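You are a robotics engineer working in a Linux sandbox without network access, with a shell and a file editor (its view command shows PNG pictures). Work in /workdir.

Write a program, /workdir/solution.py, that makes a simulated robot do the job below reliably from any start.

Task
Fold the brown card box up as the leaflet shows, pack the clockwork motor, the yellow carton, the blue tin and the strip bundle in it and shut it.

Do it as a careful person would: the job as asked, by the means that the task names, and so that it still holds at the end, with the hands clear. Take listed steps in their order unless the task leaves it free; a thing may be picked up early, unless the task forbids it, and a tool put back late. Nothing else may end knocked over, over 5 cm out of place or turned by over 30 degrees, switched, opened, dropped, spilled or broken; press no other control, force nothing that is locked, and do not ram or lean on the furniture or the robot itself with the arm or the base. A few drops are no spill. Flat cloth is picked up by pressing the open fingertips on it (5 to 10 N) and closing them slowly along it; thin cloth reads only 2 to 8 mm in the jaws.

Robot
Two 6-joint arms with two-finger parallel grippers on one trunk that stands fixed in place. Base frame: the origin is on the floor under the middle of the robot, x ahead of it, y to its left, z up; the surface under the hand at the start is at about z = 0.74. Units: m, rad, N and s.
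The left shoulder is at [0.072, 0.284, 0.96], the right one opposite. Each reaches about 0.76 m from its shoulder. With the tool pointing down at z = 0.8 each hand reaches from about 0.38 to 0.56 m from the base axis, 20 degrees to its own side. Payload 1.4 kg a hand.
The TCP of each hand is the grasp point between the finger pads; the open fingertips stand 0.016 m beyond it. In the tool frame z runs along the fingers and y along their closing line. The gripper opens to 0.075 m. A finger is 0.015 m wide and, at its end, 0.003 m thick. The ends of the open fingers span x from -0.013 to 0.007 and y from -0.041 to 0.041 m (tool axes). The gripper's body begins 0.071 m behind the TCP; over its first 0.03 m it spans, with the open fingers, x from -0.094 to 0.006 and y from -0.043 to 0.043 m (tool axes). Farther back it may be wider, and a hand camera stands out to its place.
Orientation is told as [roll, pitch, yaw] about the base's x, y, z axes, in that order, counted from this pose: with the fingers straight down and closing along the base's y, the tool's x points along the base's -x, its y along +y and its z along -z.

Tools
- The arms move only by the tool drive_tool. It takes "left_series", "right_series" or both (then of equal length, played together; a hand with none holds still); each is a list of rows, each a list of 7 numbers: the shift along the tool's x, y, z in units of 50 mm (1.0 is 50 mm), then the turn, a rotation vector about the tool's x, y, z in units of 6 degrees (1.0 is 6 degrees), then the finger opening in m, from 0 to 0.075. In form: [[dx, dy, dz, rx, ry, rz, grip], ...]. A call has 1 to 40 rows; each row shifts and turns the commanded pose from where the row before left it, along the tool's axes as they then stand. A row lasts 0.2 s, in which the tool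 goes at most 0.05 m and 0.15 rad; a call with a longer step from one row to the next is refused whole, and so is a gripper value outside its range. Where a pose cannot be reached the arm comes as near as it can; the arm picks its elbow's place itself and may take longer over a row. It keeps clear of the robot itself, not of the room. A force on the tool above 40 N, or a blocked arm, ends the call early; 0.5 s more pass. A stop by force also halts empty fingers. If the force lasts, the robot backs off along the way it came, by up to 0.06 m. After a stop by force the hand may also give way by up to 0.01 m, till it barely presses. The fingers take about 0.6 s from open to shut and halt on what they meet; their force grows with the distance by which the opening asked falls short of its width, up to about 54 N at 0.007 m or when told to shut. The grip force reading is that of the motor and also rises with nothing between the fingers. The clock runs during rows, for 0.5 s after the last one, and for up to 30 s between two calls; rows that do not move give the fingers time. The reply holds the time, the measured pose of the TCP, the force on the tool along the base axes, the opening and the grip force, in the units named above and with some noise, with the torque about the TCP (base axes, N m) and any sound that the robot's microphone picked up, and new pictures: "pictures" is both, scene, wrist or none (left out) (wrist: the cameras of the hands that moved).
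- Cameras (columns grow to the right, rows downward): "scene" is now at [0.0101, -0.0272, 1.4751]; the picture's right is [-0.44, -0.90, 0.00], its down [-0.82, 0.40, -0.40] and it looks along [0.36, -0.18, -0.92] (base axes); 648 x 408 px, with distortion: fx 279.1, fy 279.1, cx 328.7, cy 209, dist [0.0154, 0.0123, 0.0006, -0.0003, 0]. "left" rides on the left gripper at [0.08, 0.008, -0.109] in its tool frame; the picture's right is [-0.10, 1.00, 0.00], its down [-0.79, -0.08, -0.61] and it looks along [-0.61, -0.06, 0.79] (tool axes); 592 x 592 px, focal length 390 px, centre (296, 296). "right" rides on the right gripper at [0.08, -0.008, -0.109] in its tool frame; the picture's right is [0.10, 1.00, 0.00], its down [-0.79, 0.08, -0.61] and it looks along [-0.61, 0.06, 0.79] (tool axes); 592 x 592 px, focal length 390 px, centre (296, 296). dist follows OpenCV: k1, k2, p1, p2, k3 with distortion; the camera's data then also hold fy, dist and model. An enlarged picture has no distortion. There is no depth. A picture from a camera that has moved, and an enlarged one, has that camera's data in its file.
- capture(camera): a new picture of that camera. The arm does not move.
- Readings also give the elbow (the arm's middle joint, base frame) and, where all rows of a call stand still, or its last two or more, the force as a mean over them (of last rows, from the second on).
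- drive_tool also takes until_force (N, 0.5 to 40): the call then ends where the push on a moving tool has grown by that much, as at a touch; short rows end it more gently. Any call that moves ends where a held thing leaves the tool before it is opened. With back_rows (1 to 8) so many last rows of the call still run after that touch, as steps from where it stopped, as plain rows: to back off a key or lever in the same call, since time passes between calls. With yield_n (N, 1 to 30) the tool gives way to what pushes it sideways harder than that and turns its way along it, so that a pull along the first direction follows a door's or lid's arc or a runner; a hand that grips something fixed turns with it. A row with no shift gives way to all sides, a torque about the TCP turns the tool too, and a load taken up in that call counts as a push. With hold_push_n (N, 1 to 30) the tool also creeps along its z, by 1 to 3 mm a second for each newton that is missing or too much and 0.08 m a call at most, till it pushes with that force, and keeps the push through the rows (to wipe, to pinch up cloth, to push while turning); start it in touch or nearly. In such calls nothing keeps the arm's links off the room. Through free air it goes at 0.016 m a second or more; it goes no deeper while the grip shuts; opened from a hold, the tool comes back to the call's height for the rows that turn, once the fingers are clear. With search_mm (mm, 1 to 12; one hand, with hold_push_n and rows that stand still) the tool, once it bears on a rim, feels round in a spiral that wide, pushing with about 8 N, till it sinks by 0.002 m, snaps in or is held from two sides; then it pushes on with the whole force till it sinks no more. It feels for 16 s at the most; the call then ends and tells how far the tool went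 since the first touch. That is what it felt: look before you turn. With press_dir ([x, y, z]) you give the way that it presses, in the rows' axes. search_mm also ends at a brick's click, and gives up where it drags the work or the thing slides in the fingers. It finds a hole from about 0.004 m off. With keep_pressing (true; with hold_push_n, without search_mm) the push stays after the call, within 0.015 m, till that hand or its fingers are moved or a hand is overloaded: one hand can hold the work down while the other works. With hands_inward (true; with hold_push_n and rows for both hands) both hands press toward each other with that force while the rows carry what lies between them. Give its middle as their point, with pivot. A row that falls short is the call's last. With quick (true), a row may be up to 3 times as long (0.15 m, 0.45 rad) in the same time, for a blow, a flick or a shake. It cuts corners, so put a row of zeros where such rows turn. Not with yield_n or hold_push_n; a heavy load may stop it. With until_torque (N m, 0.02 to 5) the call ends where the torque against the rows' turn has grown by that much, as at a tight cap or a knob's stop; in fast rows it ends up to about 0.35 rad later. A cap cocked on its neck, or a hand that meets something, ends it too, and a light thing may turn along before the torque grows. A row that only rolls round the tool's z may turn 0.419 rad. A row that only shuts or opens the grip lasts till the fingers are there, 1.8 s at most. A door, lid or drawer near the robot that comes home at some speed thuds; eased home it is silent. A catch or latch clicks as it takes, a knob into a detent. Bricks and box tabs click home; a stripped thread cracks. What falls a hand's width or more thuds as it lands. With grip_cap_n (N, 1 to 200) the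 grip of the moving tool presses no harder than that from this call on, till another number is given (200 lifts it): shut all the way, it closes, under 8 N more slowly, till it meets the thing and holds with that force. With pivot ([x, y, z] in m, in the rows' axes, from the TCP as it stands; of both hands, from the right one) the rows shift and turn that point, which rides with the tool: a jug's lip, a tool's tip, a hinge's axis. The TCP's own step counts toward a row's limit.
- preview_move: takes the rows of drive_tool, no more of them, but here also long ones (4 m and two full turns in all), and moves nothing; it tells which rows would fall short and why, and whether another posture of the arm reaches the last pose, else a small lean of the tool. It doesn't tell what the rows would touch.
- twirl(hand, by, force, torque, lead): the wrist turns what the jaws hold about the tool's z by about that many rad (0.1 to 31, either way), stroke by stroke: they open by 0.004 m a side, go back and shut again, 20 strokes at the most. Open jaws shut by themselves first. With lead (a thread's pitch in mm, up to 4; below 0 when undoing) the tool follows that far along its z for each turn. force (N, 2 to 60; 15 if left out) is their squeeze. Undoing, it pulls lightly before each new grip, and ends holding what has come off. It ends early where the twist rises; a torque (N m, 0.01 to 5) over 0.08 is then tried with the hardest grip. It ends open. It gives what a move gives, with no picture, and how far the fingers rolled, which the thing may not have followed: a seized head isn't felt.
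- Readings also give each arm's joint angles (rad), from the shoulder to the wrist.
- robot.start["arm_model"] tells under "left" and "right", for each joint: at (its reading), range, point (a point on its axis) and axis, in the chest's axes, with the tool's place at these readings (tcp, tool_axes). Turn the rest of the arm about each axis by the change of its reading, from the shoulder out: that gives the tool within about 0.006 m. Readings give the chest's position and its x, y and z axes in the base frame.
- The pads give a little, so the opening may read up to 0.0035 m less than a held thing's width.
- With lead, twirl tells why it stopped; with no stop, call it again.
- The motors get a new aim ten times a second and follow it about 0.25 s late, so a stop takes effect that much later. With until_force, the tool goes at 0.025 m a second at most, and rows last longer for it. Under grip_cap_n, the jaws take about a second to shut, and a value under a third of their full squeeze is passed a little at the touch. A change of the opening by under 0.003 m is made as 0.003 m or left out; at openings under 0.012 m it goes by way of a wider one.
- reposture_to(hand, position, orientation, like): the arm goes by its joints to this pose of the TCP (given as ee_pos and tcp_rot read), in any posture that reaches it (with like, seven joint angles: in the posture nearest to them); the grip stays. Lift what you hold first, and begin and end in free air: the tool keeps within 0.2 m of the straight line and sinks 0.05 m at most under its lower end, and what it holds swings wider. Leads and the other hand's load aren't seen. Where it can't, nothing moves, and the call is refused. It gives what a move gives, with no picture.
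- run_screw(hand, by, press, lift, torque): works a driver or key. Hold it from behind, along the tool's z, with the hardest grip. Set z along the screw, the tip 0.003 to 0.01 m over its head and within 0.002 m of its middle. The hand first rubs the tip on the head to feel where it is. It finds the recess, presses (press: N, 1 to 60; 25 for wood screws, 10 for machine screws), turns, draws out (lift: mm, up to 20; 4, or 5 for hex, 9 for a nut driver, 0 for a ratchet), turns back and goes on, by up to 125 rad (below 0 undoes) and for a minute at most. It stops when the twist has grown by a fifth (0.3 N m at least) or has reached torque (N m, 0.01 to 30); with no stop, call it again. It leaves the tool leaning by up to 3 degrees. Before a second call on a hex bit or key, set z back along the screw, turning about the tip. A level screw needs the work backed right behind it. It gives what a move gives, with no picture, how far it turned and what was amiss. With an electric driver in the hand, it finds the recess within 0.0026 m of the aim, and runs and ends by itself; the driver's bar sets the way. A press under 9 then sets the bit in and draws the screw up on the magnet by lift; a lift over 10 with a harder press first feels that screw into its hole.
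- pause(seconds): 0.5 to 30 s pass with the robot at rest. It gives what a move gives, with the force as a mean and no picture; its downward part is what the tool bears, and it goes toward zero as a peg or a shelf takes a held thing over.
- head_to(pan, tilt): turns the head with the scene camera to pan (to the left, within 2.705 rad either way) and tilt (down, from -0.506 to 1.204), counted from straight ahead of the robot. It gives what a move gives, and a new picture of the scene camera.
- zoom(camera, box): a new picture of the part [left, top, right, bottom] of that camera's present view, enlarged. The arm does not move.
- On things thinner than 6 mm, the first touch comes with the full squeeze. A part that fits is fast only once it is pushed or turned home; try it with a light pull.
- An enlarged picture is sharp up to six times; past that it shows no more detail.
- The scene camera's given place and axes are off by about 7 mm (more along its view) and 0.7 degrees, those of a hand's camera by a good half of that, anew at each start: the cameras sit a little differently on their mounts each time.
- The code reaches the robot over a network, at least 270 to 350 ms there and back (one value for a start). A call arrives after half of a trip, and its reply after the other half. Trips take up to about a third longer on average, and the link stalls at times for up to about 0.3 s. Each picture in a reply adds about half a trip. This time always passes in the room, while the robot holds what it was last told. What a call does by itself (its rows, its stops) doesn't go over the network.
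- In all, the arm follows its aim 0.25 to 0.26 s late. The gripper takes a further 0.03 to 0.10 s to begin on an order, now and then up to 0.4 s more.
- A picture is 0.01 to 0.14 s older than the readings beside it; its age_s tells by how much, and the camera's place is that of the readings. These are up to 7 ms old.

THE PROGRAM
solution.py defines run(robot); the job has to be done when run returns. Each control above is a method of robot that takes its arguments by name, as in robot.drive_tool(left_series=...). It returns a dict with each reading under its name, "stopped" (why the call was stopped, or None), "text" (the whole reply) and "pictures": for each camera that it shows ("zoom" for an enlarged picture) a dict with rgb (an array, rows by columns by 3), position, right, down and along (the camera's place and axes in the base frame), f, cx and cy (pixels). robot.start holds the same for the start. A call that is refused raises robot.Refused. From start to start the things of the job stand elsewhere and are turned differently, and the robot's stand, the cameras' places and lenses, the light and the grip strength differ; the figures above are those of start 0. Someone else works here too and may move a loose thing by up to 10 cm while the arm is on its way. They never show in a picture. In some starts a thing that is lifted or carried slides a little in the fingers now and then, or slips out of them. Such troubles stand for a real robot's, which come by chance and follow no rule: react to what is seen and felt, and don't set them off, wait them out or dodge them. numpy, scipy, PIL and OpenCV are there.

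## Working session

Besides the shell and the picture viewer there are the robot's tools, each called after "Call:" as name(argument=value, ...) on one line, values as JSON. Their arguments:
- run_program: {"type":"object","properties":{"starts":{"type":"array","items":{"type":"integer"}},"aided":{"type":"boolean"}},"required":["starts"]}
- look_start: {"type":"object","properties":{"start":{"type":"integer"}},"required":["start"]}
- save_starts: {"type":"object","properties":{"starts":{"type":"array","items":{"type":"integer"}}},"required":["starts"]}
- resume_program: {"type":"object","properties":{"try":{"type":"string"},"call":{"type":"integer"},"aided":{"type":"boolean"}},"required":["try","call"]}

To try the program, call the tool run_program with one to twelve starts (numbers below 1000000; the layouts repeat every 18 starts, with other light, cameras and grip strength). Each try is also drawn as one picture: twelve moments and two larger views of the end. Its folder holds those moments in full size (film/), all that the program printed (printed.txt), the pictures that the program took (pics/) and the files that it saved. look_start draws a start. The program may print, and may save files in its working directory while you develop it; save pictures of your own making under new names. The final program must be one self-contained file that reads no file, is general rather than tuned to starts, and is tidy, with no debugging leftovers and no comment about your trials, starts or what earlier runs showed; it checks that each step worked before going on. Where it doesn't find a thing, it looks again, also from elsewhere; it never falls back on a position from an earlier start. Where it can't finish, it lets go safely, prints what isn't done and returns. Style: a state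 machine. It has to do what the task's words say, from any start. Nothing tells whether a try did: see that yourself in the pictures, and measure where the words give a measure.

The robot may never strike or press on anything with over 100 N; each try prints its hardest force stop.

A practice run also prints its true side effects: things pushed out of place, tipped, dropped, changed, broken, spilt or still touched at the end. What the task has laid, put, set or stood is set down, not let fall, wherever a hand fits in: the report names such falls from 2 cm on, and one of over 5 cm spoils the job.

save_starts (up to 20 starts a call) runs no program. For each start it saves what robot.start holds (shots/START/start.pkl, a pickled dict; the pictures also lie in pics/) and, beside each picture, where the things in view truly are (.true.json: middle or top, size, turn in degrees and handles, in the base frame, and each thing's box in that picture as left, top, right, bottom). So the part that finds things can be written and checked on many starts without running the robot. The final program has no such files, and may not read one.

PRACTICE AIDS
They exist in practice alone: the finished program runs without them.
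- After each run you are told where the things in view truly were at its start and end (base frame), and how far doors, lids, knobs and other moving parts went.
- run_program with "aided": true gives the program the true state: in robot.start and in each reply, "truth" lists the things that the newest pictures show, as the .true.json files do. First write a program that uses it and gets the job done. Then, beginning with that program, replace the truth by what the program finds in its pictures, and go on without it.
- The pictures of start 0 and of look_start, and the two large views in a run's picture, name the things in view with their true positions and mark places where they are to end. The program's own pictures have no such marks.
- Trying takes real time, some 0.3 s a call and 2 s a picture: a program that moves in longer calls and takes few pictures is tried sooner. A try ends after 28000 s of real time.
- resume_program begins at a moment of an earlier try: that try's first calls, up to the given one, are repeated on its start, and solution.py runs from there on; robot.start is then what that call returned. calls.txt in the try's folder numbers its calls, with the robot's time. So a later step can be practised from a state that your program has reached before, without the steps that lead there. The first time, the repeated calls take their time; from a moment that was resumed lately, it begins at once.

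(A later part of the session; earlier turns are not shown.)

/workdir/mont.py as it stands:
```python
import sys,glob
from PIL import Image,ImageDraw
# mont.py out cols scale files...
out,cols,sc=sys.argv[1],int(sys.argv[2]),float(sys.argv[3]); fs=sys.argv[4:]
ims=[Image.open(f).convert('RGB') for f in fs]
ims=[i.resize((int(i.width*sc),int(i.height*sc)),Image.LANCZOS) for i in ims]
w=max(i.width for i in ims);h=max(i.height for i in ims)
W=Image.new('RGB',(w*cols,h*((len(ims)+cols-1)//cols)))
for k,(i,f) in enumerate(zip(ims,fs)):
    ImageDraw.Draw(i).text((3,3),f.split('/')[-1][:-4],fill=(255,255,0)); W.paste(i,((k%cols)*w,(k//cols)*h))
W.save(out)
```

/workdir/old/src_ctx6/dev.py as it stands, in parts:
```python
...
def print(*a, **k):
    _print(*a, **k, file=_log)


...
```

```bash
cd /workdir && cat prog/2_box.py prog/dev.py; cat st.sh mk.sh ck.py
```

```text
# ---------------------------------------------------------------- box model
# Box axes (mm): origin on the table under the middle of the base, y toward the lid, z up.

CARD = 3.0


def mirrored(points):
    return points + [(-x, y) for x, y in points[::-1]]


def make_panels():
    """Each panel's parent, a point on its crease, the crease's axis and its outline on the flat blank."""
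    panels = {
        'base': (None, (0, 0), (1, 0), mirrored([(91.5, -81.5), (91.5, 81.5)])),
        'front': ('base', (0, -81.5), (-1, 0), mirrored([(93, -136.7), (93, -81.5)])),
        'top': ('front', (0, -136.7), (-1, 0), mirrored([(89.4, -143.3), (89.4, -136.7)])),
        'inner': ('top', (0, -143.3), (-1, 0), mirrored([(33, -197), (35, -200), (66, -200), (68, -197), (87.2, -197), (89.3, -143.3)])),
        'back': ('base', (0, 81.5), (1, 0), mirrored([(92.8, 81.5), (92.8, 136.7)])),
        'lid': ('back', (0, 136.7), (1, 0), mirrored([(88, 136.7), (88, 289.7)])),
        'flap': ('lid', (0, 289.7), (1, 0), mirrored([(83, 289.7), (70.4, 335.8)])),
    }
    side = [(91.5, -78.3), (146.8, -78.3), (146.8, 78.3), (91.5, 78.3)]
    ear = [(94.8, 78.3), (145, 78.3), (145, 118.5), (135.4, 138), (94.8, 138)]
    wing = [(87, 143.3), (97, 145.8), (106, 151.5), (113.7, 160.4), (123, 173.8), (134, 194.2), (134, 263.8), (87, 283.3)]
    for s, name in ((1, 'near'), (-1, 'far')):
        panels[name] = ('base', (s * 91.5, 0), (0, -s), [(s * x, y) for x, y in side[::s]])
        panels[name + ' back ear'] = (name, (0, 78.3), (1, 0), [(s * x, y) for x, y in ear[::s]])
        panels[name + ' front ear'] = (name, (0, -78.3), (-1, 0), [(s * x, -y) for x, y in ear[::-s]])
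        panels[name + ' wing'] = ('lid', (s * 87, 0), (0, -s), [(s * x, y) for x, y in wing[::s]])
    return panels


PANELS = make_panels()


def inside(polygon, points):
    a = np.asarray(polygon, float)
    b = np.roll(a, -1, 0)
    x, y = points[:, :1], points[:, 1:2]
    crossing = ((a[:, 1] > y) != (b[:, 1] > y)) & (x < a[:, 0] + (y - a[:, 1]) * (b - a)[:, 0] / ((b - a)[:, 1] + 1e-9))
    return crossing.sum(1) % 2 == 1


def cut_edges(name, step=5.0):
    """Points along a panel's cut edges on the flat blank, with their outward normals."""
    corners = np.array(PANELS[name][3], float)
    points, normals = [], []
    for a, b in zip(corners, np.roll(corners, -1, 0)):
        length = np.linalg.norm(b - a)
        along = (b - a) / length
        for s in np.arange(2.5, length - 2, step):
            points.append(a + s * along)
            normals.append((along[1], -along[0]))
    points, normals = np.reshape(points, (-1, 2)), np.reshape(normals, (-1, 2))
    joined = np.any([inside(panel[3], points + 0.8 * normals) for panel in PANELS.values()], 0)
    return points[~joined], normals[~joined]


EDGES = {name: cut_edges(name) for name in PANELS}


class Box:
    """Where the box stands and how far each crease is folded (degrees)."""

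    def __init__(self, x, y, yaw, angles=None):
        self.pose = np.array([x, y, yaw], float)
        self.origin = np.array([x, y, TABLE])
        self.R = turn(Z, yaw)
        self.angles = dict.fromkeys(PANELS, 0.0) | (angles or {})

    def folded(self, angles):
        return Box(*self.pose, self.angles | angles)

    def at(self, x, y, z):
        return self.origin + self.R @ [x, y, z] / 1000

    def local(self, p):
        return (p - self.origin) @ self.R * 1000

    def frame(self, name):
        """Rotation and shift that take a panel's points from the flat blank (m) to the room."""
        parent, pivot, axis, _ = PANELS[name]
        if parent is None:
            return self.R, self.origin
        R, shift = self.frame(parent)
        fold, pivot = turn([*axis, 0], self.angles[name]), np.array([*pivot, CARD / 2]) / 1000
        return R @ fold, shift + R @ (pivot - fold @ pivot)

    def on(self, name, points):
        R, shift = self.frame(name)
        return np.asarray(points, float) @ R.T / 1000 + shift

    def tool(self, yaw, about_x=0.0, about_y=0.0):
        """Tool axes: fingers down, camera on the box's +x, turned by yaw, then tilted about the box's axes."""
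        return self.R @ turn(Y, about_y) @ turn(X, about_x) @ turn(Z, yaw + 180) @ DOWN




# ================================================================ dev hooks
import pickle, time, zlib, base64, sys, traceback, os
_log = open('log.txt', 'w', buffering=1)
np.set_printoptions(precision=1, suppress=True, linewidth=200)
def log(*a): print(*a, file=_log)
NAMES = {'left side': 'far', 'right side': 'near', 'left front ear': 'far front ear', 'right front ear': 'near front ear', 'front wall': 'front', 'wall top': 'top', 'inner wall': 'inner',
         'left back ear': 'far back ear', 'right back ear': 'near back ear', 'back wall': 'back', 'lid': 'lid', 'left lid wing': 'far wing', 'right lid wing': 'near wing', 'lid flap': 'flap'}
SHORT = {'far': 'FS', 'near': 'NS', 'far front ear': 'FFE', 'near front ear': 'NFE', 'front': 'FW', 'top': 'WT', 'inner': 'IW', 'far back ear': 'FBE', 'near back ear': 'NBE', 'back': 'BW', 'lid': 'LID', 'far wing': 'FWG', 'near wing': 'NWG', 'flap': 'FL'}
f0 = lambda v: ' '.join('%.0f' % x for x in v)
class Counted:
    def __init__(s, robot, n=0): s._r, s.n, s.start, s.Refused = robot, n, robot.start, robot.Refused; s.truth = robot.start.get('truth', []); s.t = 0
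    def __getattr__(s, name):
        def f(**k):
            s.n += 1; r = getattr(s._r, name)(**k)
            s.truth = r.get('truth', s.truth); s.t = r.get('t', s.t)
            return r
        return f
def truth(rig):
    T = {t['name']: t for t in rig.robot.truth}
    if 'brown card box' not in T: return None
    b = T['brown card box']; pose = np.array([*b['centre'][:2], b['yaw'] % 360])
    B = Box(*pose); g = getattr(rig, 'gauge', None)
    if g is not None:
        a, c = g; B = Box(*(c[:2] + turn(Z, c[2] - a[2])[:2, :2] @ (pose[:2] - a[:2])), pose[2] + c[2] - a[2])
    B.seen = {v: T['brown card box ' + k]['now'] for k, v in NAMES.items() if 'brown card box ' + k in T}; B.tilt = b['tilt']; B.raw = pose
    return B
def tline(rig, only=None):
    T = truth(rig)
    if T is None or rig.box is None: return ''
    last = rig.__dict__.setdefault('last', {}); out = []
    for k in SHORT:
        if k in T.seen and (abs(T.seen[k] - last.get(k, 0)) > 1.5 if only is None else k in only): out.append('%s%.0f' % (SHORT[k], T.seen[k])); last[k] = T.seen[k]
    return '| %s %.0f%s %s' % (f0(rig.box.local(T.origin)[:2]), (T.pose[2] - rig.box.pose[2] + 180) % 360 - 180, '/%.0f' % T.tilt if T.tilt else '', ' '.join(out))
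_move = Rig.move
def move(self, tracks, *a, **k):
    who = sys._getframe(1).f_code.co_name
    try: _move(self, tracks, *a, **k)
    finally:
        B = self.box or AHEAD; out = []
        for h in tracks:
            A = self.arms[h]
            out.append('%s[%s]e[%s]F[%s]%s' % (h[0], f0(B.local(A.p)), f0((A.p - A.goal.p) @ B.R * 1000), f0(A.force @ B.R), 'o%.1f' % (A.opening * 1000) if A.opening > 0.0005 else ''))
        for h in ():
            A = self.arms[h]
            if 0:
                J = jacobian(h, A.q); F = np.array(self.reply[h + '_ft_force']); M = np.array(self.reply[h + '_wrist_torque']) - np.cross(TIP * A.R[:, 2], F)
                qc = A.q - J.T @ np.r_[F, M] / STIFFNESS
                out.append('d[%s]' % f0((fk(h, qc)[0] - A.command[0]) @ B.R * 1000))
        log('    ~' if who == 'travel' else '    .', self.robot.n, *out, tline(self))
        for A in self.arms.values():
            if np.linalg.norm(A.force + self.reply.get(A.hand + '_ft_force', -A.force)) > 14: log('  !ODD', A.hand, A.force, self.reply[A.hand + '_ft_force'])
        for line in self.reply['text'].split('\n'):
            if line.strip() and not line.startswith(('t:', 'left_', 'right_', 'chest', 'head pan', 'left joints allow', 'right joints allow', 'stops so far', 'truth')): log('  #', line[:170])
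Rig.move = move
_settle = Rig.settle
def settle(self, hand):
    A = self.arms[hand]; e0 = A.p - A.goal.p; _settle(self, hand); e = (A.p - A.goal.p) * 1000
    log('  !sync' if np.abs(np.r_[e, e0 * 1000]).max() > 7 else '    s', hand[0], f0(e0 * 1000), '->', f0(e))
Rig.settle = settle
_drive = Rig.drive
def drive(self, rows, options):
    stop = _drive(self, rows, options)
    if stop and 'left the tool' in stop: log('    stop', list(rows), stop[:60])
    return stop
Rig.drive = drive
_choose = choose
_room = room; WHY = None
def room(rig, hand, goals, other=None, avoid=NOTHING, handled=NOTHING, load=0.0):
    v = _room(rig, hand, goals, other, avoid, handled, load)
    if WHY is not None:
        arm = rig.arms[hand]
        for k, g in enumerate(goals):
            told, (lies, play) = arm.joints_for(g), ik(hand, g.p, g.R); lim = np.minimum(told - Q_LOW, Q_HIGH - told); T, L = capsules(hand, told, g.grip), capsules(hand, lies, g.grip)
            (b, r), (w, z) = beads(L[2:-4]), beads(L[2:], 9)
            d = {'J%d' % (lim.argmin() + 1): .15 * lim.min(), 'play': .15 * play, 'bend': .15 * (told[2] - FORE_BEND - .15), 'body': min(body_clearance(T), body_clearance(L)), 'low': (b[:, 2] - r).min() - TABLE - .005,
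                 'wall': rig.wall + .02 - (b[:, 1] + r).max(), 'leaf': (leaflet_distance(rig, w) - z).min(), 'avoid': (cKDTree(avoid).query(w, distance_upper_bound=.09)[0] - z).min(), 'arm': 1 if other is None else clearance(np.vstack([T, L]), other) - .01}
            n = min(d, key=d.get); WHY.append((d[n], '%s%s@%d' % (hand[0], n, k)))
    return v
def choose(room_of, *ranges, **k):
    global WHY
    t = time.process_time(); r = _choose(room_of, *ranges, **k); WHY = []; m = room_of(*r); who = sys._getframe(1).f_code.co_name + (':' + min(WHY)[1] if WHY and m < 0.004 else ''); WHY = None
    if m < 0.004 or who not in ('travel', 'looking_at'): log('  ' + ('!' if m < 0.002 else ' ') + 'choose', who, r, '%.0f' % (m * 1000), '%.1fs' % (time.process_time() - t))
    return r
_look = look
def look(rig, *groups):
    t = time.process_time(); a = _look(rig, *groups); names = [n for g in groups for n in g]
    log('  look', rig.robot.n, np.round(rig.box.pose * [1000, 1000, 1]), ' '.join('%s%.0f' % (SHORT[n], a[n]) for n in names), 'm%.0f' % (100 * MIS[0]), tline(rig, names))
    return a
MIS = [0]; _misfit = Sight.misfit
def misfit(self, box): MIS[0] = _misfit(self, box); return MIS[0]
Sight.misfit = misfit
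_cu = check_unmoved
def check_unmoved(rig):
    try: _cu(rig)
    finally:
        if MIS[0] > 0.05: log('  !unmoved m%.0f' % (100 * MIS[0]))
_cal = calibrate
def calibrate(rig, box, shots):
    B = _cal(rig, box, shots); rig.gauge = None; T = truth(rig)
    if T: rig.gauge = (T.raw, B.pose)
    if len(shots) > 1: log('  cal', ''.join((s[0] or 'h')[0] for s in shots), T and (B.pose - T.raw) * [1000, 1000, 1], [(np.degrees(a.offset).round(1), (a.mount[:3] * 1000).round(1)) for a in rig.arms.values()])
    return B
_td = Rig.touch_down
def touch_down(self, hand, goal):
    _td(self, hand, goal); log('    bias', hand, round(self.arms[hand].bias[2] * 1000, 1))
Rig.touch_down = touch_down
_pp = plan_packing
def plan_packing(rig, hand, name, thing):
    t = time.process_time(); hold, place = _pp(rig, hand, name, thing)
    av = np.vstack([raised_card(rig.box), thing_points({o: p for o, p in rig.things.items() if o != name})])
    m = [room(rig, hand, [g, above(g, .08)], avoid=av) * 1000 for g in (widened(grasp_of(name, thing, *hold)), grasp_of(name, place, *hold, CARD))]
    T = {t['name']: t for t in rig.robot.truth}.get(name)
    log('  ' + ('!' if min(m) < 2 else ' ') + 'pack', hand, np.round(thing.pose * [1000, 1000, 1]), T and (T['centre'], T['yaw']), hold, f0(rig.box.local(place.origin)[:2]), round(place.pose[2] - rig.box.pose[2]), 'room', f0(m), '%.1fs' % (time.process_time() - t))
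    return hold, place
def plain(v):
    if isinstance(v, Box): return ('Box', v.pose, v.angles)
    if isinstance(v, dict): return {k: plain(x) for k, x in v.items()}
    return v
def unplain(v):
    if isinstance(v, tuple) and len(v) == 3 and isinstance(v[0], str) and v[0] == 'Box': return Box(*v[1], v[2])
    if isinstance(v, dict): return {k: unplain(x) for k, x in v.items()}
    return v
def save(rig, name):
    d = plain({k: v for k, v in rig.__dict__.items() if k not in ('robot', 'reply', 'arms', 'scene')})
    arms = {h: dict(a.__dict__, goal=a.goal.__dict__) for h, a in rig.arms.items()}
    open('state_%02d.txt' % list(STATES).index(name), 'w').write(base64.b64encode(zlib.compress(pickle.dumps((rig.robot.n, name, d, dict(rig.scene.__dict__, rgb=None), arms)))).decode())
def load(robot, text):
    n, name, d, sc, arms = pickle.loads(zlib.decompress(base64.b64decode(text)))
    rig = object.__new__(Rig); rig.__dict__.update(unplain(d), robot=Counted(robot, n), reply=robot.start, arms={}, scene=object.__new__(View)); rig.scene.__dict__.update(sc)
    for h, a in arms.items():
        rig.arms[h] = object.__new__(Arm); rig.arms[h].__dict__.update(a, goal=Goal(**a['goal']))
    return rig, name
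class Stop(Exception): pass
SEEN = set()
def hooked(i, name, st):
    def reached(rig, tries):
        if name not in SEEN:
            SEEN.add(name); save(rig, name); log('== %d %s call %d t%.0f' % (i, name, rig.robot.n, rig.robot.t))
            if i == 1: log('  room: edge %.3f wall %.2f leaflet' % (rig.edge, rig.wall), rig.leaflet.pose.round(3).tolist(), {k.split()[1]: np.round(v.pose * [1000, 1000, 1]).tolist() for k, v in rig.things.items()})
            if i >= UNTIL: raise Stop()
        return st.reached(rig, tries)
    def act(rig):
        try: st.act(rig)
        except Exception as e: log('  !FAIL', name, str(e)[:200]); raise
    return State(reached, act, st.then)
STATES.update({n: hooked(i, n, s) for i, (n, s) in enumerate(STATES.items())})
def run(robot):
    try: work(*(load(robot, STATE) if STATE else (Rig(Counted(robot)), 'survey'))); log('== end')
    except Stop: pass
    except Exception: log('  !EXC', *[l for l in traceback.format_exc().split('\n') if l.strip(' ^~')][-7:])
#!/bin/bash
# st.sh RUN_startS STATE [head]
R=$(ls -d /workdir/runs/$1 /workdir/runs/$1_* 2>/dev/null | head -1); awk -v s="$2" '/^== /{p=($2==s)} p' $R/log.txt | sed -E 's/ d\[[^]]*\]//; s/-0([] ])/0\1/g; s/^ +//' | cut -c1-170 | head -${3:-40}
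#!/bin/bash
# mk.sh final | mk.sh UNTIL [RUNNO_start STATE_NO]
cd /workdir; cat prog/[1-8]_*.py > solution.py
if [ "$1" != final ]; then cat prog/dev.py >> solution.py; [ -f extra.py ] && cat extra.py >> solution.py; echo "UNTIL = $1" >> solution.py
if [ -n "$2" ]; then R=$(ls -d runs/$2*); echo "STATE = '$(cat $R/state_$(printf %02d $3).txt)'" >> solution.py; echo "$(basename $R) $(grep "^== $3 " $R/log.txt)"; else echo "STATE = None" >> solution.py; fi; fi
python3 -m py_compile solution.py
"""load a checkpoint offline: from ck import *; rig = ckpt('066_start2', 4)"""
import glob, os, sys
os.makedirs('/tmp/ck', exist_ok=True)
src = ''.join(open(f).read() for f in sorted(glob.glob('/workdir/prog/[1-8]_*.py')))
exec(src)
import pickle, zlib, base64
np.set_printoptions(precision=3, suppress=True, linewidth=200)
def unplain(v):
    if isinstance(v, tuple) and len(v) == 3 and isinstance(v[0], str) and v[0] == 'Box': return Box(*v[1], v[2])
    if isinstance(v, dict): return {k: unplain(x) for k, x in v.items()}
    return v
def ckpt(run, state):
    R = '/workdir/runs/' + run
    n, name, d, sc, arms = pickle.loads(zlib.decompress(base64.b64decode(open(R + '/state_%02d.txt' % state).read())))
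    rig = object.__new__(Rig); rig.__dict__.update(unplain(d), arms={}, scene=object.__new__(View)); rig.scene.__dict__.update(sc)
    for h, a in arms.items():
        rig.arms[h] = object.__new__(Arm); rig.arms[h].__dict__.update(a, goal=Goal(**a['goal']))
    return rig
import json
from PIL import Image
def pic(path):
    d = json.load(open(path.replace('.png', '.json'))); d['rgb'] = np.array(Image.open(path).convert('RGB')); return d
def sight_at(rig, run, n):
    R = '/workdir/runs/' + run
    view = View(pic('%s/pics/%03d_zoom.png' % (R, n)), rig.gain['scene']).moved(rig.scene_change)
    return Sight(view, Rig.hidden(rig, view), rig.leaflet)
```

```bash
cd /workdir && ls runs | tail -15; ./st.sh 073_start21 22 50; echo ----; ./st.sh 073_start20 22 30; echo; ./st.sh 073_start21 14 30; ./st.sh 073_start21 15 30
```

```text
070_start16
071_start16
072_start16
073_start18
073_start20
073_start21
073_start22
073_start24
073_start25
073_start26
073_start27
073_start28
073_start31
073_start33
073_start34
== 22 shut the lid call 463 t1046
look 464 [432.  44. 167.] BW1 LID16 m0 | 1 2 0 LID16
choose arrange [12, 0] 33 0.0s
choose arrange [12] 34 0.0s
~ 465 l[-4 -105 93]e[1 -3 2]F[0 1 -1] | 1 2 0 
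. 466 l[-6 -104 14]e[-1 -2 1]F[0 1 0] | 1 2 0 
. 468 l[-3 -88 -1]e[1 -4 -2]F[-1 1 -12] | 1 2 0 
~ 469 r[-6 339 122]e[-1 4 1]F[-1 -2 -2] | 1 2 0 
. 470 r[-6 320 11]e[-1 0 2]F[0 -1 -1] | 1 2 0 
. 471 r[0 51 117]e[0 2 -2]F[0 -1 -1] | 1 -1 0 NBE89 BW76 LID49 NWG83
. 472 r[1 38 116]e[1 18 0]F[-1 -7 -6] | 1 -7 -1 BW81 LID47 NWG79
. 473 r[2 38 118]e[2 39 15]F[-2 -12 -14] | 1 -7 -1 
. 474 l[-4 -92 98]e[1 -2 -6]F[0 0 1] | -4 -33 -2 BW85 LID45
. 475 l[-4 -56 91]e[2 5 2]F[0 0 0] r[-5 8 116]e[-5 9 13]F[0 -6 -8] | -4 -33 -2 NWG78
. 476 l[-7 -61 81]e[-1 1 4]F[0 1 -1] r[-6 -5 117]e[-6 2 26]F[-1 -6 -11] | -6 -46 -5 FL84
. 477 l[-6 -67 72]e[0 1 3]F[0 1 0] r[-8 -15 115]e[-8 -3 37]F[-1 -6 -13] | -8 -55 -5 BW87 LID43 FL88
. 478 l[-5 -65 83]e[1 -9 -6]F[0 3 0] r[-6 -6 111]e[-6 -5 7]F[0 -1 -4] | -8 -55 -5 BW84 FL80
. 479 l[-4 -64 73]e[1 -7 -4]F[0 3 0] r[-6 -7 110]e[-6 0 20]F[0 -4 -9] | -8 -55 -5 LID45 FL88
. 480 l[-5 -64 71]e[1 -1 2]F[0 2 -1] r[-6 -8 111]e[-6 3 32]F[-2 -7 -13] | -8 -55 -5 FL91
. 481 l[-4 -59 84]e[2 -8 -5]F[0 3 0] r[-5 -3 112]e[-5 -2 8]F[0 -3 -5] | -8 -55 -5 LID42 FL86
. 482 l[-4 -59 71]e[2 -7 -6]F[0 3 0] r[-6 -6 111]e[-6 1 21]F[-1 -5 -9] | -8 -55 -5 FL95
. 483 l[-4 -61 67]e[2 -3 -2]F[0 2 0] r[-6 -8 110]e[-6 3 32]F[-1 -7 -13] | -8 -55 -5 LID45
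!FAIL shut the lid the flap does not go in
. 484 l[8 -103 127]e[3 0 -3]F[0 0 1] | -7 -56 -5 FL72
~ 485 l[169 -286 288]e[0 0 -2]F[0 0 1] | -7 -56 -5 BW87 LID43
s l 0 0 -2 -> -1 0 -1
. 487 r[8 15 178]e[2 2 -4]F[0 0 1] | -7 -56 -5 BW71 LID35
~ 488 r[-9 494 288]e[-2 0 -2]F[0 0 1] | -7 -56 -5 LID22
s r 2 0 -2 -> 1 0 -2
look 490 [454.  99. 163.] BW38 LID28 m0 | 2 2 0 LID22
choose arrange [12, 0] 33 0.0s
choose arrange [12] 34 0.0s
~ 491 l[-6 -104 92]e[-1 -2 1]F[0 0 0] | 2 2 0 BW42
. 492 l[-7 -103 15]e[-2 -1 2]F[0 1 -1] | 2 2 0 
. 494 l[-1 -88 -1]e[2 -3 -2]F[0 1 -12] | 2 2 0 
~ 495 r[-6 335 124]e[-1 0 3]F[0 -2 -1] | 2 2 0 
. 496 r[-7 321 12]e[-2 1 3]F[0 -2 -2] | 2 2 0 
. 497 r[-1 49 117]e[-1 0 -2]F[0 -1 0] | 2 2 0 BW87 LID36
. 498 r[1 29 114]e[1 9 -2]F[0 -4 -3] | 2 -6 -1 BW90 LID39
. 499 r[2 31 117]e[2 32 13]F[-1 -10 -11] | 2 -6 -1 
. 500 l[-4 -90 101]e[0 0 -3]F[0 0 1] | -2 -28 -3 NBE90
. 501 l[-3 -56 88]e[3 7 -1]F[0 0 1] r[-3 8 116]e[-3 9 12]F[0 -5 -7] | -2 -28 -3 
. 502 l[-7 -61 81]e[-1 3 4]F[0 1 -1] r[-3 -6 116]e[-3 2 26]F[-1 -5 -9] | -3 -42 -5 FL78
. 503 l[-5 -63 73]e[0 7 4]F[0 0 0] r[-5 -11 115]e[-5 0 37]F[-1 -6 -12] | -4 -48 -5 FL84
. 504 l[-6 -65 84]e[-1 -7 -5]F[0 2 0] r[-4 -7 112]e[-4 -6 8]F[0 -1 -4] | -4 -48 -5 FL74
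. 505 l[-7 -65 78]e[-1 -6 1]F[0 3 -1] r[-3 -8 113]e[-3 0 22]F[-1 -4 -8] | -4 -48 -5 FL80
. 506 l[-5 -64 70]e[1 1 1]F[0 1 0] r[-5 -12 113]e[-5 -1 35]F[-1 -6 -11] | -5 -51 -6 FL89
. 507 l[-5 -62 81]e[0 -9 -8]F[0 2 1] r[-4 -7 113]e[-4 -6 9]F[0 -2 -4] | -5 -51 -6 BW88 FL81
. 508 l[-5 -62 74]e[0 -8 -3]F[0 3 0] r[-4 -9 112]e[-4 -1 22]F[-1 -4 -8] | -5 -51 -6 FL88
. 509 l[-5 -63 69]e[0 -3 0]F[0 2 0] r[-4 -11 112]e[-4 0 34]F[-1 -6 -11] | -5 -51 -6 LID41 FL90
----
== 22 shut the lid call 449 t1006
look 450 [431.  31. 166.] BW2 LID12 m0 | 1 0 -1 LID11
choose arrange [12, 0] 33 0.0s
choose arrange [12] 34 0.0s
~ 451 l[-2 -104 93]e[3 -2 2]F[0 1 -1] | 1 0 -1 
. 452 l[-5 -103 16]e[0 -1 3]F[0 1 -1] | 1 0 -1 
. 454 l[-2 -87 1]e[2 -2 0]F[-1 1 -12] | 1 0 -1 
~ 455 r[-5 338 124]e[-1 3 3]F[-1 -2 -2] | 1 0 -1 
. 456 r[-6 323 11]e[-1 3 2]F[-1 -3 -2] | 1 0 -1 
. 457 r[-1 51 117]e[-1 2 -2]F[0 -1 -1] | 2 -1 -1 BW80 LID46
. 458 r[1 26 110]e[1 5 -5]F[0 -2 -1] | 2 -1 -1 BW90 LID48
. 459 r[2 9 95]e[2 10 -8]F[0 -2 -2] | 1 -1 -1 LID63 NWG88
. 460 l[-4 -91 101]e[0 -1 -3]F[0 0 1] | 1 -1 -1 
. 461 l[-7 -63 92]e[-2 -2 3]F[0 2 -1] r[3 9 95]e[3 10 -8]F[0 -2 -2] | 1 -1 -1 FL109
. 462 l[-8 -64 77]e[-3 -2 0]F[0 2 0] r[3 4 86]e[3 11 -5]F[0 -3 -4] | 1 -1 -1 LID71 FWG88 FL115
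. 463 l[-6 -71 66]e[-1 -2 -3]F[0 2 1] r[3 1 75]e[3 12 -3]F[0 -3 -5] | 1 -1 -1 LID79 FL109
. 464 l[-4 -170 127]e[0 0 -4]F[0 0 1] r[2 -2 58]e[2 12 -3]F[0 -2 -7] | 1 -1 -1 LID92 FL88
. 465 r[2 -13 146]e[2 1 -4]F[0 0 1] | 1 -1 -1 
~ 466 r[-21 482 289]e[-1 1 -1]F[0 0 1] | 1 -1 -1 
s r 1 -1 -1 -> 1 0 -0
~ 468 l[162 -235 289]e[-3 0 -1]F[0 0 1] | 1 -1 -1 
s l 3 -1 -1 -> 1 0 -0
look 471 [430.  32. 166.] BW92 LID86 m0 | 0 0 -1 LID92

== 14 fold the near wing call 316 t747
look 317 [433.   4. 173.] BW24 LID26 NWG4 m0 | 2 1 0 LID25 NWG0
!choose make_room:rJ6@0 [14, 30, 70] -18 0.1s
choose make_room [0.43, 0.035, 165, 8, 30, 55] 25 0.7s
choose make_room [15] 95 0.0s
~ 318 l[14 -77 110]e[2 1 1]F[0 0 0]o51.0 | 2 1 0 
. 319 l[13 -78 77]e[0 0 2]F[0 0 -1]o51.0 | 2 1 0 
. 321 l[12 -77 23]e[-1 1 2]F[0 0 -1]o51.0 | 2 1 0 
. 322 l[12 -78 23]e[-1 0 2]F[0 0 -1]o8.6 | 1 0 0/1 BW26
. 323 l[9 -106 23]e[0 4 2]F[0 0 -1]o8.6 | 9 -26 -8/1 
. 324 l[14 -77 99]e[1 1 -3]F[0 0 1]o34.6 | 2 5 0 
~ 325 l[181 -288 287]e[0 0 -3]F[0 0 1]o34.6 | 2 5 0 
s l 0 0 -3 -> 0 0 -3
look 327 [427.  31. 165.]  m2 | 0 1 1 
choose make_room [8, 30, 55] 23 0.1s
choose arrange [8, 30, 55] 23 0.1s
choose arrange [15] 95 0.0s
~ 328 l[13 -76 110]e[0 2 1]F[0 0 0]o49.7 | 0 1 1 
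. 329 l[11 -76 76]e[-2 2 2]F[0 0 -1]o49.7 | 0 1 1 
. 331 l[12 -77 24]e[-1 1 3]F[0 0 -1]o49.7 | 0 1 1 
. 332 l[13 -77 22]e[0 1 0]F[0 0 0]o8.6 | 0 2 1/1 BW24
. 333 l[10 -76 24]e[-3 2 2]F[0 0 -17]o8.6 | 0 2 1/1 
look 334 [428.  28. 165.]  m1 | 1 -1 0/1 
~ 335 r[109 240 158]e[-2 -1 2]F[-1 -1 -1]o59.1 | 1 -1 0/1 LID24
. 336 r[111 205 115]e[0 -1 1]F[0 0 0]o59.1 | 1 -1 0/1 
. 337 r[113 200 116]e[5 5 -8]F[1 1 3]o2.2 | 1 -2 0/1 NWG28
. 339 r[74 189 130]e[8 2 0]F[-1 0 0]o2.2 | 3 -2 -1/1 NWG146 FL-7
. 340 r[85 219 165]e[-1 0 -3]F[0 1 2]o40.0 | 3 -2 -1/1 NWG85
~ 341 r[-27 476 287]e[0 -1 -3]F[0 0 1]o40.0 | 2 -2 -1/1 BW26
s r 1 1 -3 -> 0 2 1
== 15 fold the far wing call 346 t812
look 347 [428.  32. 164.] BW24 LID24 FWG-2 m0 | 1 2 0 LID24 FWG1
choose make_room [8, 0, 70] 31 0.1s
choose arrange [8, 0, 55] 14 0.0s
choose arrange [15] 95 0.0s
~ 348 l[15 -77 111]e[2 1 2]F[0 0 -1]o49.7 | 1 2 0 
. 349 l[13 -77 77]e[0 1 3]F[0 0 -1]o49.7 | 1 2 0 
. 351 l[12 -78 23]e[-1 1 2]F[0 0 -1]o49.7 | 1 2 0 
. 352 l[13 -79 22]e[0 -1 0]F[0 0 0]o8.6 | 0 0 1/1 
. 353 l[10 -78 24]e[-3 0 2]F[0 0 -17]o8.6 | 0 0 1/1 
look 354 [430.  35. 165.]  m0 | 1 3 -0/1 
~ 355 r[-111 248 153]e[0 1 2]F[0 -1 -1]o61.0 | 1 3 -0/1 
. 356 r[-115 213 113]e[-4 3 2]F[0 -1 -1]o61.0 | 1 3 -0/1 
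. 357 r[-114 212 112]e[-3 1 2]F[0 -1 -1]o1.9 | 1 3 -0/1 FWG3
. 359 r[-50 191 122]e[16 5 -10]F[-2 -1 0]o2.2 | 1 3 -0/1 LID30 FWG149 FL-15
. 360 r[-86 226 161]e[0 1 -3]F[0 0 1]o40.2 | 1 3 -0/1 LID26 FWG86 FL-6
~ 361 r[-22 486 287]e[1 1 -3]F[0 0 1]o40.2 | 1 3 -0/1 
s r -1 -1 -3 -> 0 0 -0
. 363 l[15 -77 99]e[1 -2 -3]F[0 0 1]o34.6 | 1 3 0 
~ 364 l[178 -290 290]e[0 0 0]F[0 0 0]o34.6 | 1 3 0 
s l 0 0 0 -> 1 0 -1
look 366 [429.  35. 165.] BW25 LID24 FWG87 m0 | 0 3 0 LID25 FWG86
```

```bash
cd /workdir && cat prog/1_kin.py prog/4_fit.py
```

```text
import re
from collections import Counter, namedtuple
from contextlib import contextmanager
from functools import partial

import cv2
import numpy as np
from scipy import ndimage
from scipy.optimize import least_squares
from scipy.spatial import cKDTree
from scipy.spatial.transform import Rotation as Rot

# ---------------------------------------------------------------- arm model

HANDS = ('left', 'right')
SIDE = {'left': 1.0, 'right': -1.0}
TABLE = 0.74
UPPER, FORE, FORE_BEND, WRIST, HAND, OFFSET, TIP = 0.264, 0.2522, 0.2402, 0.0739, 0.1665, 0.044, 0.016
Q_LOW = np.array([-2.583, -1.535, 0.035, -1.535, 0.035, -2.059])
Q_HIGH = np.array([3.019, 2.059, 3.054, 1.535, 3.106, 2.059])
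STIFFNESS = np.array([75.0, 75.0, 75.0, 10.5, 10.5, 10.5])
FLEX = np.array([1.0, 1.0, 1.5, 10.0, 10.0, 10.0]) / 1000
DOWN = np.diag([-1.0, 1.0, -1.0])
X, Y, Z = np.eye(3)


def unit(v):
    v = np.asarray(v, float)
    return v / np.linalg.norm(v)


def rot(axis, angle):
    x, y, z = unit(axis)
    K = np.array([[0, -z, y], [z, 0, -x], [-y, x, 0]])
    return np.eye(3) + np.sin(angle) * K + (1 - np.cos(angle)) * K @ K


def turn(axis, degrees):
    return rot(axis, np.radians(degrees))


def rotvec(R):
    return Rot.from_matrix(R).as_rotvec()


def matrix(v):
    return Rot.from_rotvec(v).as_matrix()


def fk(hand, q):
    """Fingertip position, tool axes, and the joints' places and axes."""
    s = SIDE[hand]
    out = np.array([np.cos(q[0]), -s * np.sin(q[0]), 0.0])
    across = np.array([-out[1], out[0], 0.0])

    def link(angle):
        return out * np.sin(angle) + Z * np.cos(angle)

    shoulder = np.array([0.06, 0.3 * s, 0.96]) + 0.02 * out
    elbow = shoulder + UPPER * link(q[1])
    wrist = elbow + FORE * link(q[1] + q[2] - FORE_BEND)
    pitch = q[1] + q[2] + q[3]
    knuckle = wrist + WRIST * link(pitch)
    R = np.column_stack([link(pitch + np.pi / 2), across, link(pitch)])
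    axes = [-s * Z, across, across, across, -s * R[:, 0]]
    R = R @ rot(X, -s * (q[4] - np.pi / 2)) @ rot(Z, -s * q[5])
    places = np.array([shoulder - 0.02 * out, shoulder, elbow, wrist, knuckle, knuckle])
    return knuckle + (HAND + TIP) * R[:, 2] + OFFSET * R[:, 0], R, places, np.array(axes + [-s * R[:, 2]])


def ik(hand, p, R):
    """Joint angles for a fingertip pose and the least room left to a joint's end (below 0: out of reach)."""
    s = SIDE[hand]
    z = R[:, 2]
    knuckle = p - (HAND + TIP) * z - OFFSET * R[:, 0] - np.array([0.06, 0.3 * s, 0.96])
    azimuth = np.arctan2(knuckle[1], knuckle[0])
    out = np.array([np.cos(azimuth), np.sin(azimuth), 0.0])
    across = np.array([-out[1], out[0], 0.0])
    pitch = np.arctan2(z @ out, z[2]) % (2 * np.pi)
    lean = np.arcsin(np.clip(-z @ across, -1, 1))
    frame = np.column_stack([out * np.cos(pitch) - Z * np.sin(pitch), across, out * np.sin(pitch) + Z * np.cos(pitch)])
    rest = (frame @ rot(X, lean)).T @ R
    a = knuckle @ out - 0.02 - WRIST * np.sin(pitch)
    b = knuckle[2] - WRIST * np.cos(pitch)
    c = (a * a + b * b - UPPER ** 2 - FORE ** 2) / (2 * UPPER * FORE)
    bend = np.arccos(np.clip(c, -1, 1))
    lift = np.arctan2(a, b) - np.arctan2(FORE * np.sin(bend), UPPER + FORE * np.cos(bend))
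    q = np.array([-s * azimuth, lift, bend + FORE_BEND, pitch - lift - bend - FORE_BEND, np.pi / 2 - s * lean,
                  -s * np.arctan2(rest[1, 0], rest[0, 0])])
    return q, min((q - Q_LOW).min(), (Q_HIGH - q).min(), bend - 0.15 if c < 1 else 0.85 - c)


def jacobian(hand, q):
    p, _, places, axes = fk(hand, q)
    return np.vstack([np.cross(axes, p - places).T, axes.T])


def holding_torque(hand, q):
    """Joint torques that bear the arm's own weight."""
    p, R, places, axes = fk(hand, q)
    masses = [(1, 1.5, (places[1] + places[2]) / 2), (2, 1.0, (places[2] + places[3]) / 2),
              (3, 0.85, places[4]), (5, 0.8, p + R @ [-0.03, 0, -0.126])]
    torque = np.zeros(6)
    for last, mass, middle in masses:
        torque[:last + 1] += 9.81 * mass * np.cross(axes, middle - places)[:last + 1, 2]
    return torque


# Capsules round the links: link, two ends and radius (mm). Link 3 is the hand, link 4 a finger.
LINKS = [(0, (0, 0, 0), (0, 0, 264), 45), (0, (0, 0, 250), (0, 0, 264), 90), (1, (-61, -8, 36), (6, 5, 242), 37), (2, (0, -9, -17), (-9, 0, 8), 49),
         (2, (-69, 0, 73), (5, 0, 62), 35), (3, (-44, 0, -166), (-44, 0, -126), 28), (3, (-84, -42, -102), (-84, 42, -116), 10),
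         (3, (-5, -38, -106), (-5, 38, -106), 10), (3, (83, 0, -143), (-20, 0, -144), 6), (3, (84, 0, -126), (95, 0, -140), 21),
         (4, (0, 0, -2), (0, 14, -78), 6), (4, (-6, 0, -6), (-66, 10, -84), 6)]


def capsules(hand, q, opening):
    p, R, places, axes = fk(hand, q)
    frames = []
    for a, b in zip(places[1:4], places[2:5]):
        z = unit(b - a)
        frames.append((a, np.column_stack([np.cross(axes[1], z), axes[1], z])))
    frames.append((p, R))
    out = []
    for link, a, b, radius in LINKS:
        for m in (1, -1) if link == 4 else (1,):
            origin, M = frames[min(link, 3)]
            origin = origin + (link == 4) * m * opening / 2 * M[:, 1]
            out.append(np.r_[origin + M @ np.multiply(a, (1, m, 1)) / 1000, origin + M @ np.multiply(b, (1, m, 1)) / 1000, radius / 1000])
    return np.array(out)


def clearance(one, two):
    d1, d2 = (one[:, 3:6] - one[:, :3])[:, None], (two[:, 3:6] - two[:, :3])[None]
    r = one[:, None, :3] - two[None, :, :3]
    a, e = (d1 * d1).sum(-1), (d2 * d2).sum(-1)
    f, c, b = (d2 * r).sum(-1), (d1 * r).sum(-1), (d1 * d2).sum(-1)
    s = np.clip((b * f - c * e) / (a * e - b * b + 1e-14), 0, 1)
    t = np.clip((b * s + f) / e, 0, 1)
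    s = np.clip((b * t - c) / a, 0, 1)
    return (np.linalg.norm(r + d1 * s[..., None] - d2 * t[..., None], axis=-1) - one[:, None, 6] - two[None, :, 6]).min()


def beads(parts, count=5):
    """Capsules as rows of spheres: middles and radii."""
    t = np.linspace(0, 1, count)[:, None, None]
    return (parts[:, :3] * (1 - t) + parts[:, 3:6] * t).reshape(-1, 3), np.tile(parts[:, 6], count)


def body_clearance(parts):
    middles, radii = beads(parts[2:])
    gaps = middles[:, ::2] - (0.165, 0.878)
    return (np.linalg.norm(np.maximum(gaps, 0), axis=1) + np.minimum(gaps.max(1), 0) - radii).min()


# ---------------------------------------------------------------- measuring the box

SLABS = {name: np.array([(x, y, z) for x, y in panel[3] if y > -199 for z in (0, CARD)]) for name, panel in PANELS.items()}
FLUTES = {name: (np.c_[points, np.full(len(points), CARD / 2)][abs(normals[:, 0]) > 0.5], normals[abs(normals[:, 0]) > 0.5] @ np.eye(2, 3))
          for name, (points, normals) in EDGES.items()}


def shape_of(angles):
    """The panels' corners, and points and normals of the cut edges that show their flutes, in the box's axes (m)."""
    box = Box(0, 0, 0, angles)
    corners, points, normals = [], [], []
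    for name in PANELS:
        R, shift = box.frame(name)
        corners.append(SLABS[name] @ R.T / 1000 + shift)
        points.append(FLUTES[name][0] @ R.T / 1000 + shift)
        normals.append(FLUTES[name][1] @ R.T)
    return np.vstack(corners), np.cumsum([len(c) for c in corners])[:-1], np.vstack(points), np.vstack(normals)


class Sight:
    """What one picture says about the box: where card is, where it is not, and where cut edges are."""

    def __init__(self, view, hidden, leaflet):
        self.view = view
        self.scale = view.focal[0] / np.linalg.norm(view.position - [0.4, 0, TABLE]) / 1000
        rgb = cv2.GaussianBlur(view.rgb, (0, 0), 0.7)
        closed = cv2.morphologyEx(rgb, cv2.MORPH_CLOSE, np.ones((int(2.5 * self.scale) * 2 + 3,) * 2, np.uint8))
        near_card = is_card(closed)
        dark = (1 - rgb.sum(-1) / (closed.sum(-1) + 1)) * near_card
        table = is_table(rgb)
        self.fill = np.where(is_card(rgb) | (dark > 0.3) & ~table, 1.0, np.where(table, -1.0, np.where(hidden, 0.0, -0.4))).astype(np.float32)
        paper = silhouette(view, leaflet.on('base', [(z / 4, y, z) for y in (-195, 195) for z in (4, 330)]), 0, table.shape) > 0
        self.fill[paper] = np.minimum(self.fill[paper], 0)
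        slots = ndimage.binary_dilation(near_card & (warmth(rgb) < -0.02) & (rgb.sum(-1) > 0.5 * closed.sum(-1)), iterations=2)
        self.cut = cv2.GaussianBlur((np.clip(dark - 0.1, 0, 0.4) * ~paper * ~slots).astype(np.float32), (0, 0), 1.6 * self.scale)

    def covered(self, shape, pose):
        pixels = self.view.project(shape[0] @ turn(Z, pose[2]).T + [*pose[:2], 0])
        mask = np.zeros(self.fill.shape, np.uint8)
        for corners in np.split(np.clip(np.round((pixels - 0.5) * 16), -1e5, 1e5).astype(np.int32), shape[1]):
            cv2.fillConvexPoly(mask, cv2.convexHull(corners), 1, shift=4)
        return mask

    def score(self, shape, pose):
        """How well a box of this shape at this pose explains the picture, in square mm."""
        R = turn(Z, pose[2])
        points = shape[2] @ R.T + [*pose[:2], 0]
        towards = self.view.position - points
        facing = np.clip(3 * (towards * (shape[3] @ R.T)).sum(1) / np.linalg.norm(towards, axis=1), 0, 1)
        at = (self.view.project(points) - 0.5).astype(np.float32)[None]
        edges = cv2.remap(self.cut, at[..., 0], at[..., 1], cv2.INTER_LINEAR)[0] @ facing
        return float(np.vdot(self.fill, self.covered(shape, pose).astype(np.float32))) / self.scale ** 2 + 80 * edges

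    def misfit(self, box):
        """The share of the box's outline that lies on table, or that has card just outside it."""
        mask = self.covered(shape_of(box.angles), box.pose)
        near, far = (np.ones((int(k * self.scale) * 2 + 1,) * 2, np.uint8) for k in (4, 10))
        inner, outer = cv2.erode(mask, near) > cv2.erode(mask, far), cv2.dilate(mask, far) > cv2.dilate(mask, near)
        return ((self.fill[inner] == -1).sum() + (self.fill[outer] == 1).sum()) / (np.abs(self.fill[inner]) == 1).sum().clip(1)

    def search(self, box, reach=0.12, spin=32):
        """The best pose on a wide grid round the one given."""
        shape, steps = shape_of(box.angles), np.arange(-reach, reach + 0.001, 0.015)
        poses = [box.pose + (dx, dy, da) for dx in steps for dy in steps for da in range(-spin, spin + 1, 8)]
        return Box(*max(poses, key=lambda pose: self.score(shape, pose)), box.angles)

    def fit(self, box, groups):
        """Settles the box's pose and some of its angles. A group gives the ranges of creases that are tried together."""
        names = [name for group in groups for name in group]
        low, high = np.array([(-9, 9), (-9, 9), (-999, 999)] + [span for group in groups for span in group.values()]).T
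        first = np.r_[box.pose, [box.angles[name] for name in names]]
        units = np.r_[0.001, 0.001, 0.3, np.ones(len(names))]
        known = {}

        def as_box(values):
            return Box(*values[:3], box.angles | dict(zip(names, values[3:])))

        def merit(values):
            key = tuple(values[3:])
            if key not in known:
                known[key] = shape_of(as_box(values).angles)
            return self.score(known[key], values[:3]) - 0.25 * np.abs((values - first) / units).sum()

        def climb(values, axes, steps):
            best = merit(values)
            for step in steps:
                while True:
                    start = values
                    for way in np.diag(units * step)[axes]:
                        for other in np.clip([values + way, values - way], low, high):
                            if (score := merit(other)) > best:
                                best, values = score, other
                    if values is start:
                        break
                    while (score := merit(other := np.clip(2 * values - start, low, high))) > best:
                        best, start, values = score, values, other
            return values

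        def scan(values, group):
            axes = [3 + names.index(name) for name in group]
            step = 2 * len(axes)
            spans = [np.arange(low[k] + (values[k] - low[k]) % step, high[k] + 0.1, step) for k in axes]
            grid = np.stack(np.meshgrid(*spans), -1).reshape(-1, len(axes))
            tries = np.tile(values, (len(grid) + 1, 1))
            tries[1:, axes] = grid
            return max(tries, key=merit)

        values = climb(first, slice(None), (4,))
        for steps in ((4, 2), (2, 1, 0.5)):
            for group in groups:
                values = scan(values, group)
            values = climb(values, slice(None), steps)
        return as_box(values)
```

```bash
cd /workdir && ls runs/073_start21 | head -50; ls runs/073_start21/pics | tail -22; for s in 21 27 33 20 22 24 25 28 18 26; do echo -n "$s: "; ./st.sh 073_start$s 22 50 | sed -n '2p;10,12p' | cut -c1-110 | tr '\n' ';'; echo; done
```

```text
calls.txt
film
film.png
log.txt
pics
printed.txt
solution.py
state_00.txt
state_01.txt
state_02.txt
state_03.txt
state_04.txt
state_05.txt
state_06.txt
state_07.txt
state_08.txt
state_09.txt
state_10.txt
state_11.txt
state_12.txt
state_13.txt
state_14.txt
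state_15.txt
state_16.txt
state_17.txt
state_18.txt
state_19.txt
state_20.txt
state_21.txt
state_22.txt
516_zoom.json
516_zoom.png
519_zoom.json
519_zoom.png
542_zoom.json
542_zoom.png
546_zoom.json
546_zoom.png
569_zoom.json
569_zoom.png
573_zoom.json
573_zoom.png
596_zoom.json
596_zoom.png
597_zoom.json
597_zoom.png
598_zoom.json
598_zoom.png
605_zoom.json
605_zoom.png
610_zoom.json
610_zoom.png
21: look 464 [432.  44. 167.] BW1 LID16 m0 | 1 2 0 LID16;. 471 r[0 51 117]e[0 2 -2]F[0 -1 -1] | 1 -1 0 NBE89 BW76 LID49 NWG83;. 472 r[1 38 116]e[1 18 0]F[-1 -7 -6] | 1 -7 -1 BW81 LID47 NWG79;. 473 r[2 38 118]e[2 39 15]F[-2 -12 -14] | 1 -7 -1 ;
27: look 467 [432.  63. 160.] BW4 LID10 m0 | 2 0 0 LID11;. 474 r[0 56 122]e[0 7 3]F[0 -4 -3] | 2 -11 2 BW68 LID53;. 475 r[1 55 123]e[1 35 7]F[1 -13 -10] | 2 -11 2 NWG80;. 476 r[1 37 121]e[1 38 17]F[1 -12 -12] | 2 -11 2 BW80 LID48 NWG77;
33: look 482 [436.  31. 170.] BW8 LID12 m0 | 0 -4 1 LID10;. 489 r[1 52 118]e[1 3 -1]F[0 -2 -1] | 0 -4 1 FBE89 NBE89 BW84 LID37;. 490 r[2 31 112]e[2 10 -4]F[0 -4 -3] | 0 -7 0 BW90 LID39;. 491 r[2 29 111]e[2 30 7]F[-2 -9 -10] | -1 -7 0 ;
20: look 450 [431.  31. 166.] BW2 LID12 m0 | 1 0 -1 LID11;. 457 r[-1 51 117]e[-1 2 -2]F[0 -1 -1] | 2 -1 -1 BW80 LID46;. 458 r[1 26 110]e[1 5 -5]F[0 -2 -1] | 2 -1 -1 BW90 LID48;. 459 r[2 9 95]e[2 10 -8]F[0 -2 -2] | 1 -1 -1 LID63 NWG88;
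22: look 464 [424.  15. 162.] BW7 LID8 m0 | -1 -3 0 LID9;. 471 r[0 50 119]e[0 1 0]F[0 -2 -1] | -1 -3 0 BW78 LID44;. 472 r[0 24 111]e[0 3 -5]F[0 -2 -1] | -1 -3 0 BW90;. 473 r[0 7 95]e[0 8 -9]F[0 -2 -1] | -1 -5 1 LID60;
24: look 488 [430.  30. 170.] BW0 LID12 m0 | 3 -1 -1 LID11;. 495 r[0 50 117]e[0 1 -2]F[0 -1 0] | 3 -2 -1 FBE89 BW76 LID49;. 496 r[1 24 110]e[1 4 -6]F[0 -1 -1] | 3 -2 -1 BW90 FWG87;. 497 r[2 8 94]e[2 9 -10]F[0 -2 -1] | 3 -2 -1 LID64;
25: look 467 [424.  26. 164.] BW8 LID4 m0 | 0 -2 0 LID10;. 474 r[-1 52 117]e[-1 2 -2]F[0 -1 -1] | 0 -4 0 BW82 LID40;. 475 r[2 26 110]e[2 6 -6]F[0 -2 -1] | 0 -4 0 BW90 LID46;. 476 r[2 11 94]e[2 12 -10]F[0 -3 -2] | 0 -4 0 LID63 NWG87;
28: look 477 [420.  13. 161.] BW7 LID6 m0 | 1 -3 0 LID8;. 484 r[0 51 118]e[0 2 -1]F[0 -2 -1] | 1 -3 0 BW83 LID37;. 485 r[0 25 111]e[0 5 -5]F[0 -2 -1] | 1 -6 1 BW90 LID44 NWG86;. 486 r[1 9 95]e[1 10 -8]F[0 -2 -2] | 1 -6 1 LID60 NWG88;
18: look 540 [434. -32. 171.] BW3 LID14 m0 | 0 0 -1 BW4 LID15;. 547 r[0 50 117]e[0 1 -2]F[0 -1 0] | 0 0 -1 BW81 LID46;. 548 r[2 23 113]e[2 3 -3]F[0 -2 -1] | 1 -6 -2 BW90;. 549 r[2 9 96]e[2 10 -8]F[0 -2 -2] | 1 -6 -2 LID62 FWG88;
26: look 507 [420.  37. 160.] BW8 LID8 m0 | 0 2 0 LID11;. 514 r[0 52 118]e[0 2 -1]F[0 -1 -1] | 1 -5 1 BW71 LID55;. 515 r[0 23 111]e[0 3 -4]F[0 -2 -1] | 1 -5 1 BW86 LID52;. 516 r[1 6 96]e[1 8 -7]F[0 -2 -2] | 1 -5 1 BW90 LID62 NWG87;
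```

```bash
cd /workdir && ls runs/073_start21/pics | tr '\n' ' ' | cut -c1-50; python3 mont.py pics/a.png 2 0.8 runs/073_start21/pics/464_zoom.png runs/073_start21/pics/490_zoom.png runs/073_start33/pics/482_zoom.png runs/073_start20/pics/450_zoom.png; python3 - <<'E'
from PIL import Image
print(Image.open('/workdir/pics/a.png').size)
E
for s in 21 27 33 20 22 24 25 28 18 26; do echo -n "$s: "; grep -oE '(NWG|FWG)-?[0-9]+' runs/073_start$s/log.txt | tr '\n' ' ' | cut -c1-200; echo; done
```

```text
000_left.json 000_left.png 000_right.json 000_righ
(1036, 326)
21: NWG4 NWG0 NWG28 NWG146 NWG85 NWG86 NWG85 FWG-2 FWG1 FWG3 FWG149 FWG86 FWG87 FWG86 NWG83 NWG79 NWG78 

27: NWG-2 NWG0 NWG13 NWG144 NWG84 NWG82 NWG84 FWG-1 FWG1 FWG149 FWG86 FWG90 FWG86 NWG80 NWG77 NWG75 

33: NWG2 NWG3 NWG30 NWG140 NWG82 NWG82 NWG82 FWG-2 FWG-2 FWG146 FWG85 FWG90 NWG80 NWG78 NWG77 

20: NWG2 NWG0 NWG30 NWG147 NWG86 NWG86 NWG86 FWG-0 FWG1 FWG148 FWG86 FWG88 FWG86 NWG88 FWG88 

22: NWG2 NWG0 NWG15 NWG148 NWG86 NWG87 NWG86 FWG2 FWG1 FWG-0 FWG148 FWG86 FWG89 FWG86 FWG88 NWG88 

24: NWG6 NWG0 NWG30 NWG148 NWG86 NWG87 NWG86 FWG-2 FWG1 FWG-1 FWG146 FWG85 FWG87 FWG85 FWG87 NWG88 

25: NWG0 NWG0 NWG29 NWG146 NWG85 NWG84 NWG85 FWG-4 FWG1 FWG148 FWG86 FWG91 FWG86 NWG87 FWG88 

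28: NWG-0 NWG0 NWG11 NWG143 NWG83 NWG80 NWG83 FWG-2 FWG1 FWG3 FWG149 FWG86 FWG90 FWG86 NWG86 NWG88 FWG88 

18: NWG0 NWG0 NWG31 NWG148 NWG86 NWG82 NWG86 FWG-6 FWG1 FWG-2 FWG147 FWG85 FWG90 FWG85 FWG88 NWG88 

26: NWG6 NWG0 NWG29 NWG147 NWG86 NWG86 NWG86 FWG-6 FWG1 FWG148 FWG86 FWG93 FWG86 NWG87 FWG88 
Traceback (most recent call last):
  File "/workdir/mont.py", line 5, in <module>
    ims=[Image.open(f).convert('RGB') for f in fs]
         ~~~~~~~~~~^^^
FileNotFoundError: [Errno 2] No such file or directory: 'runs/073_start21/pics/464_zoom.png'
```

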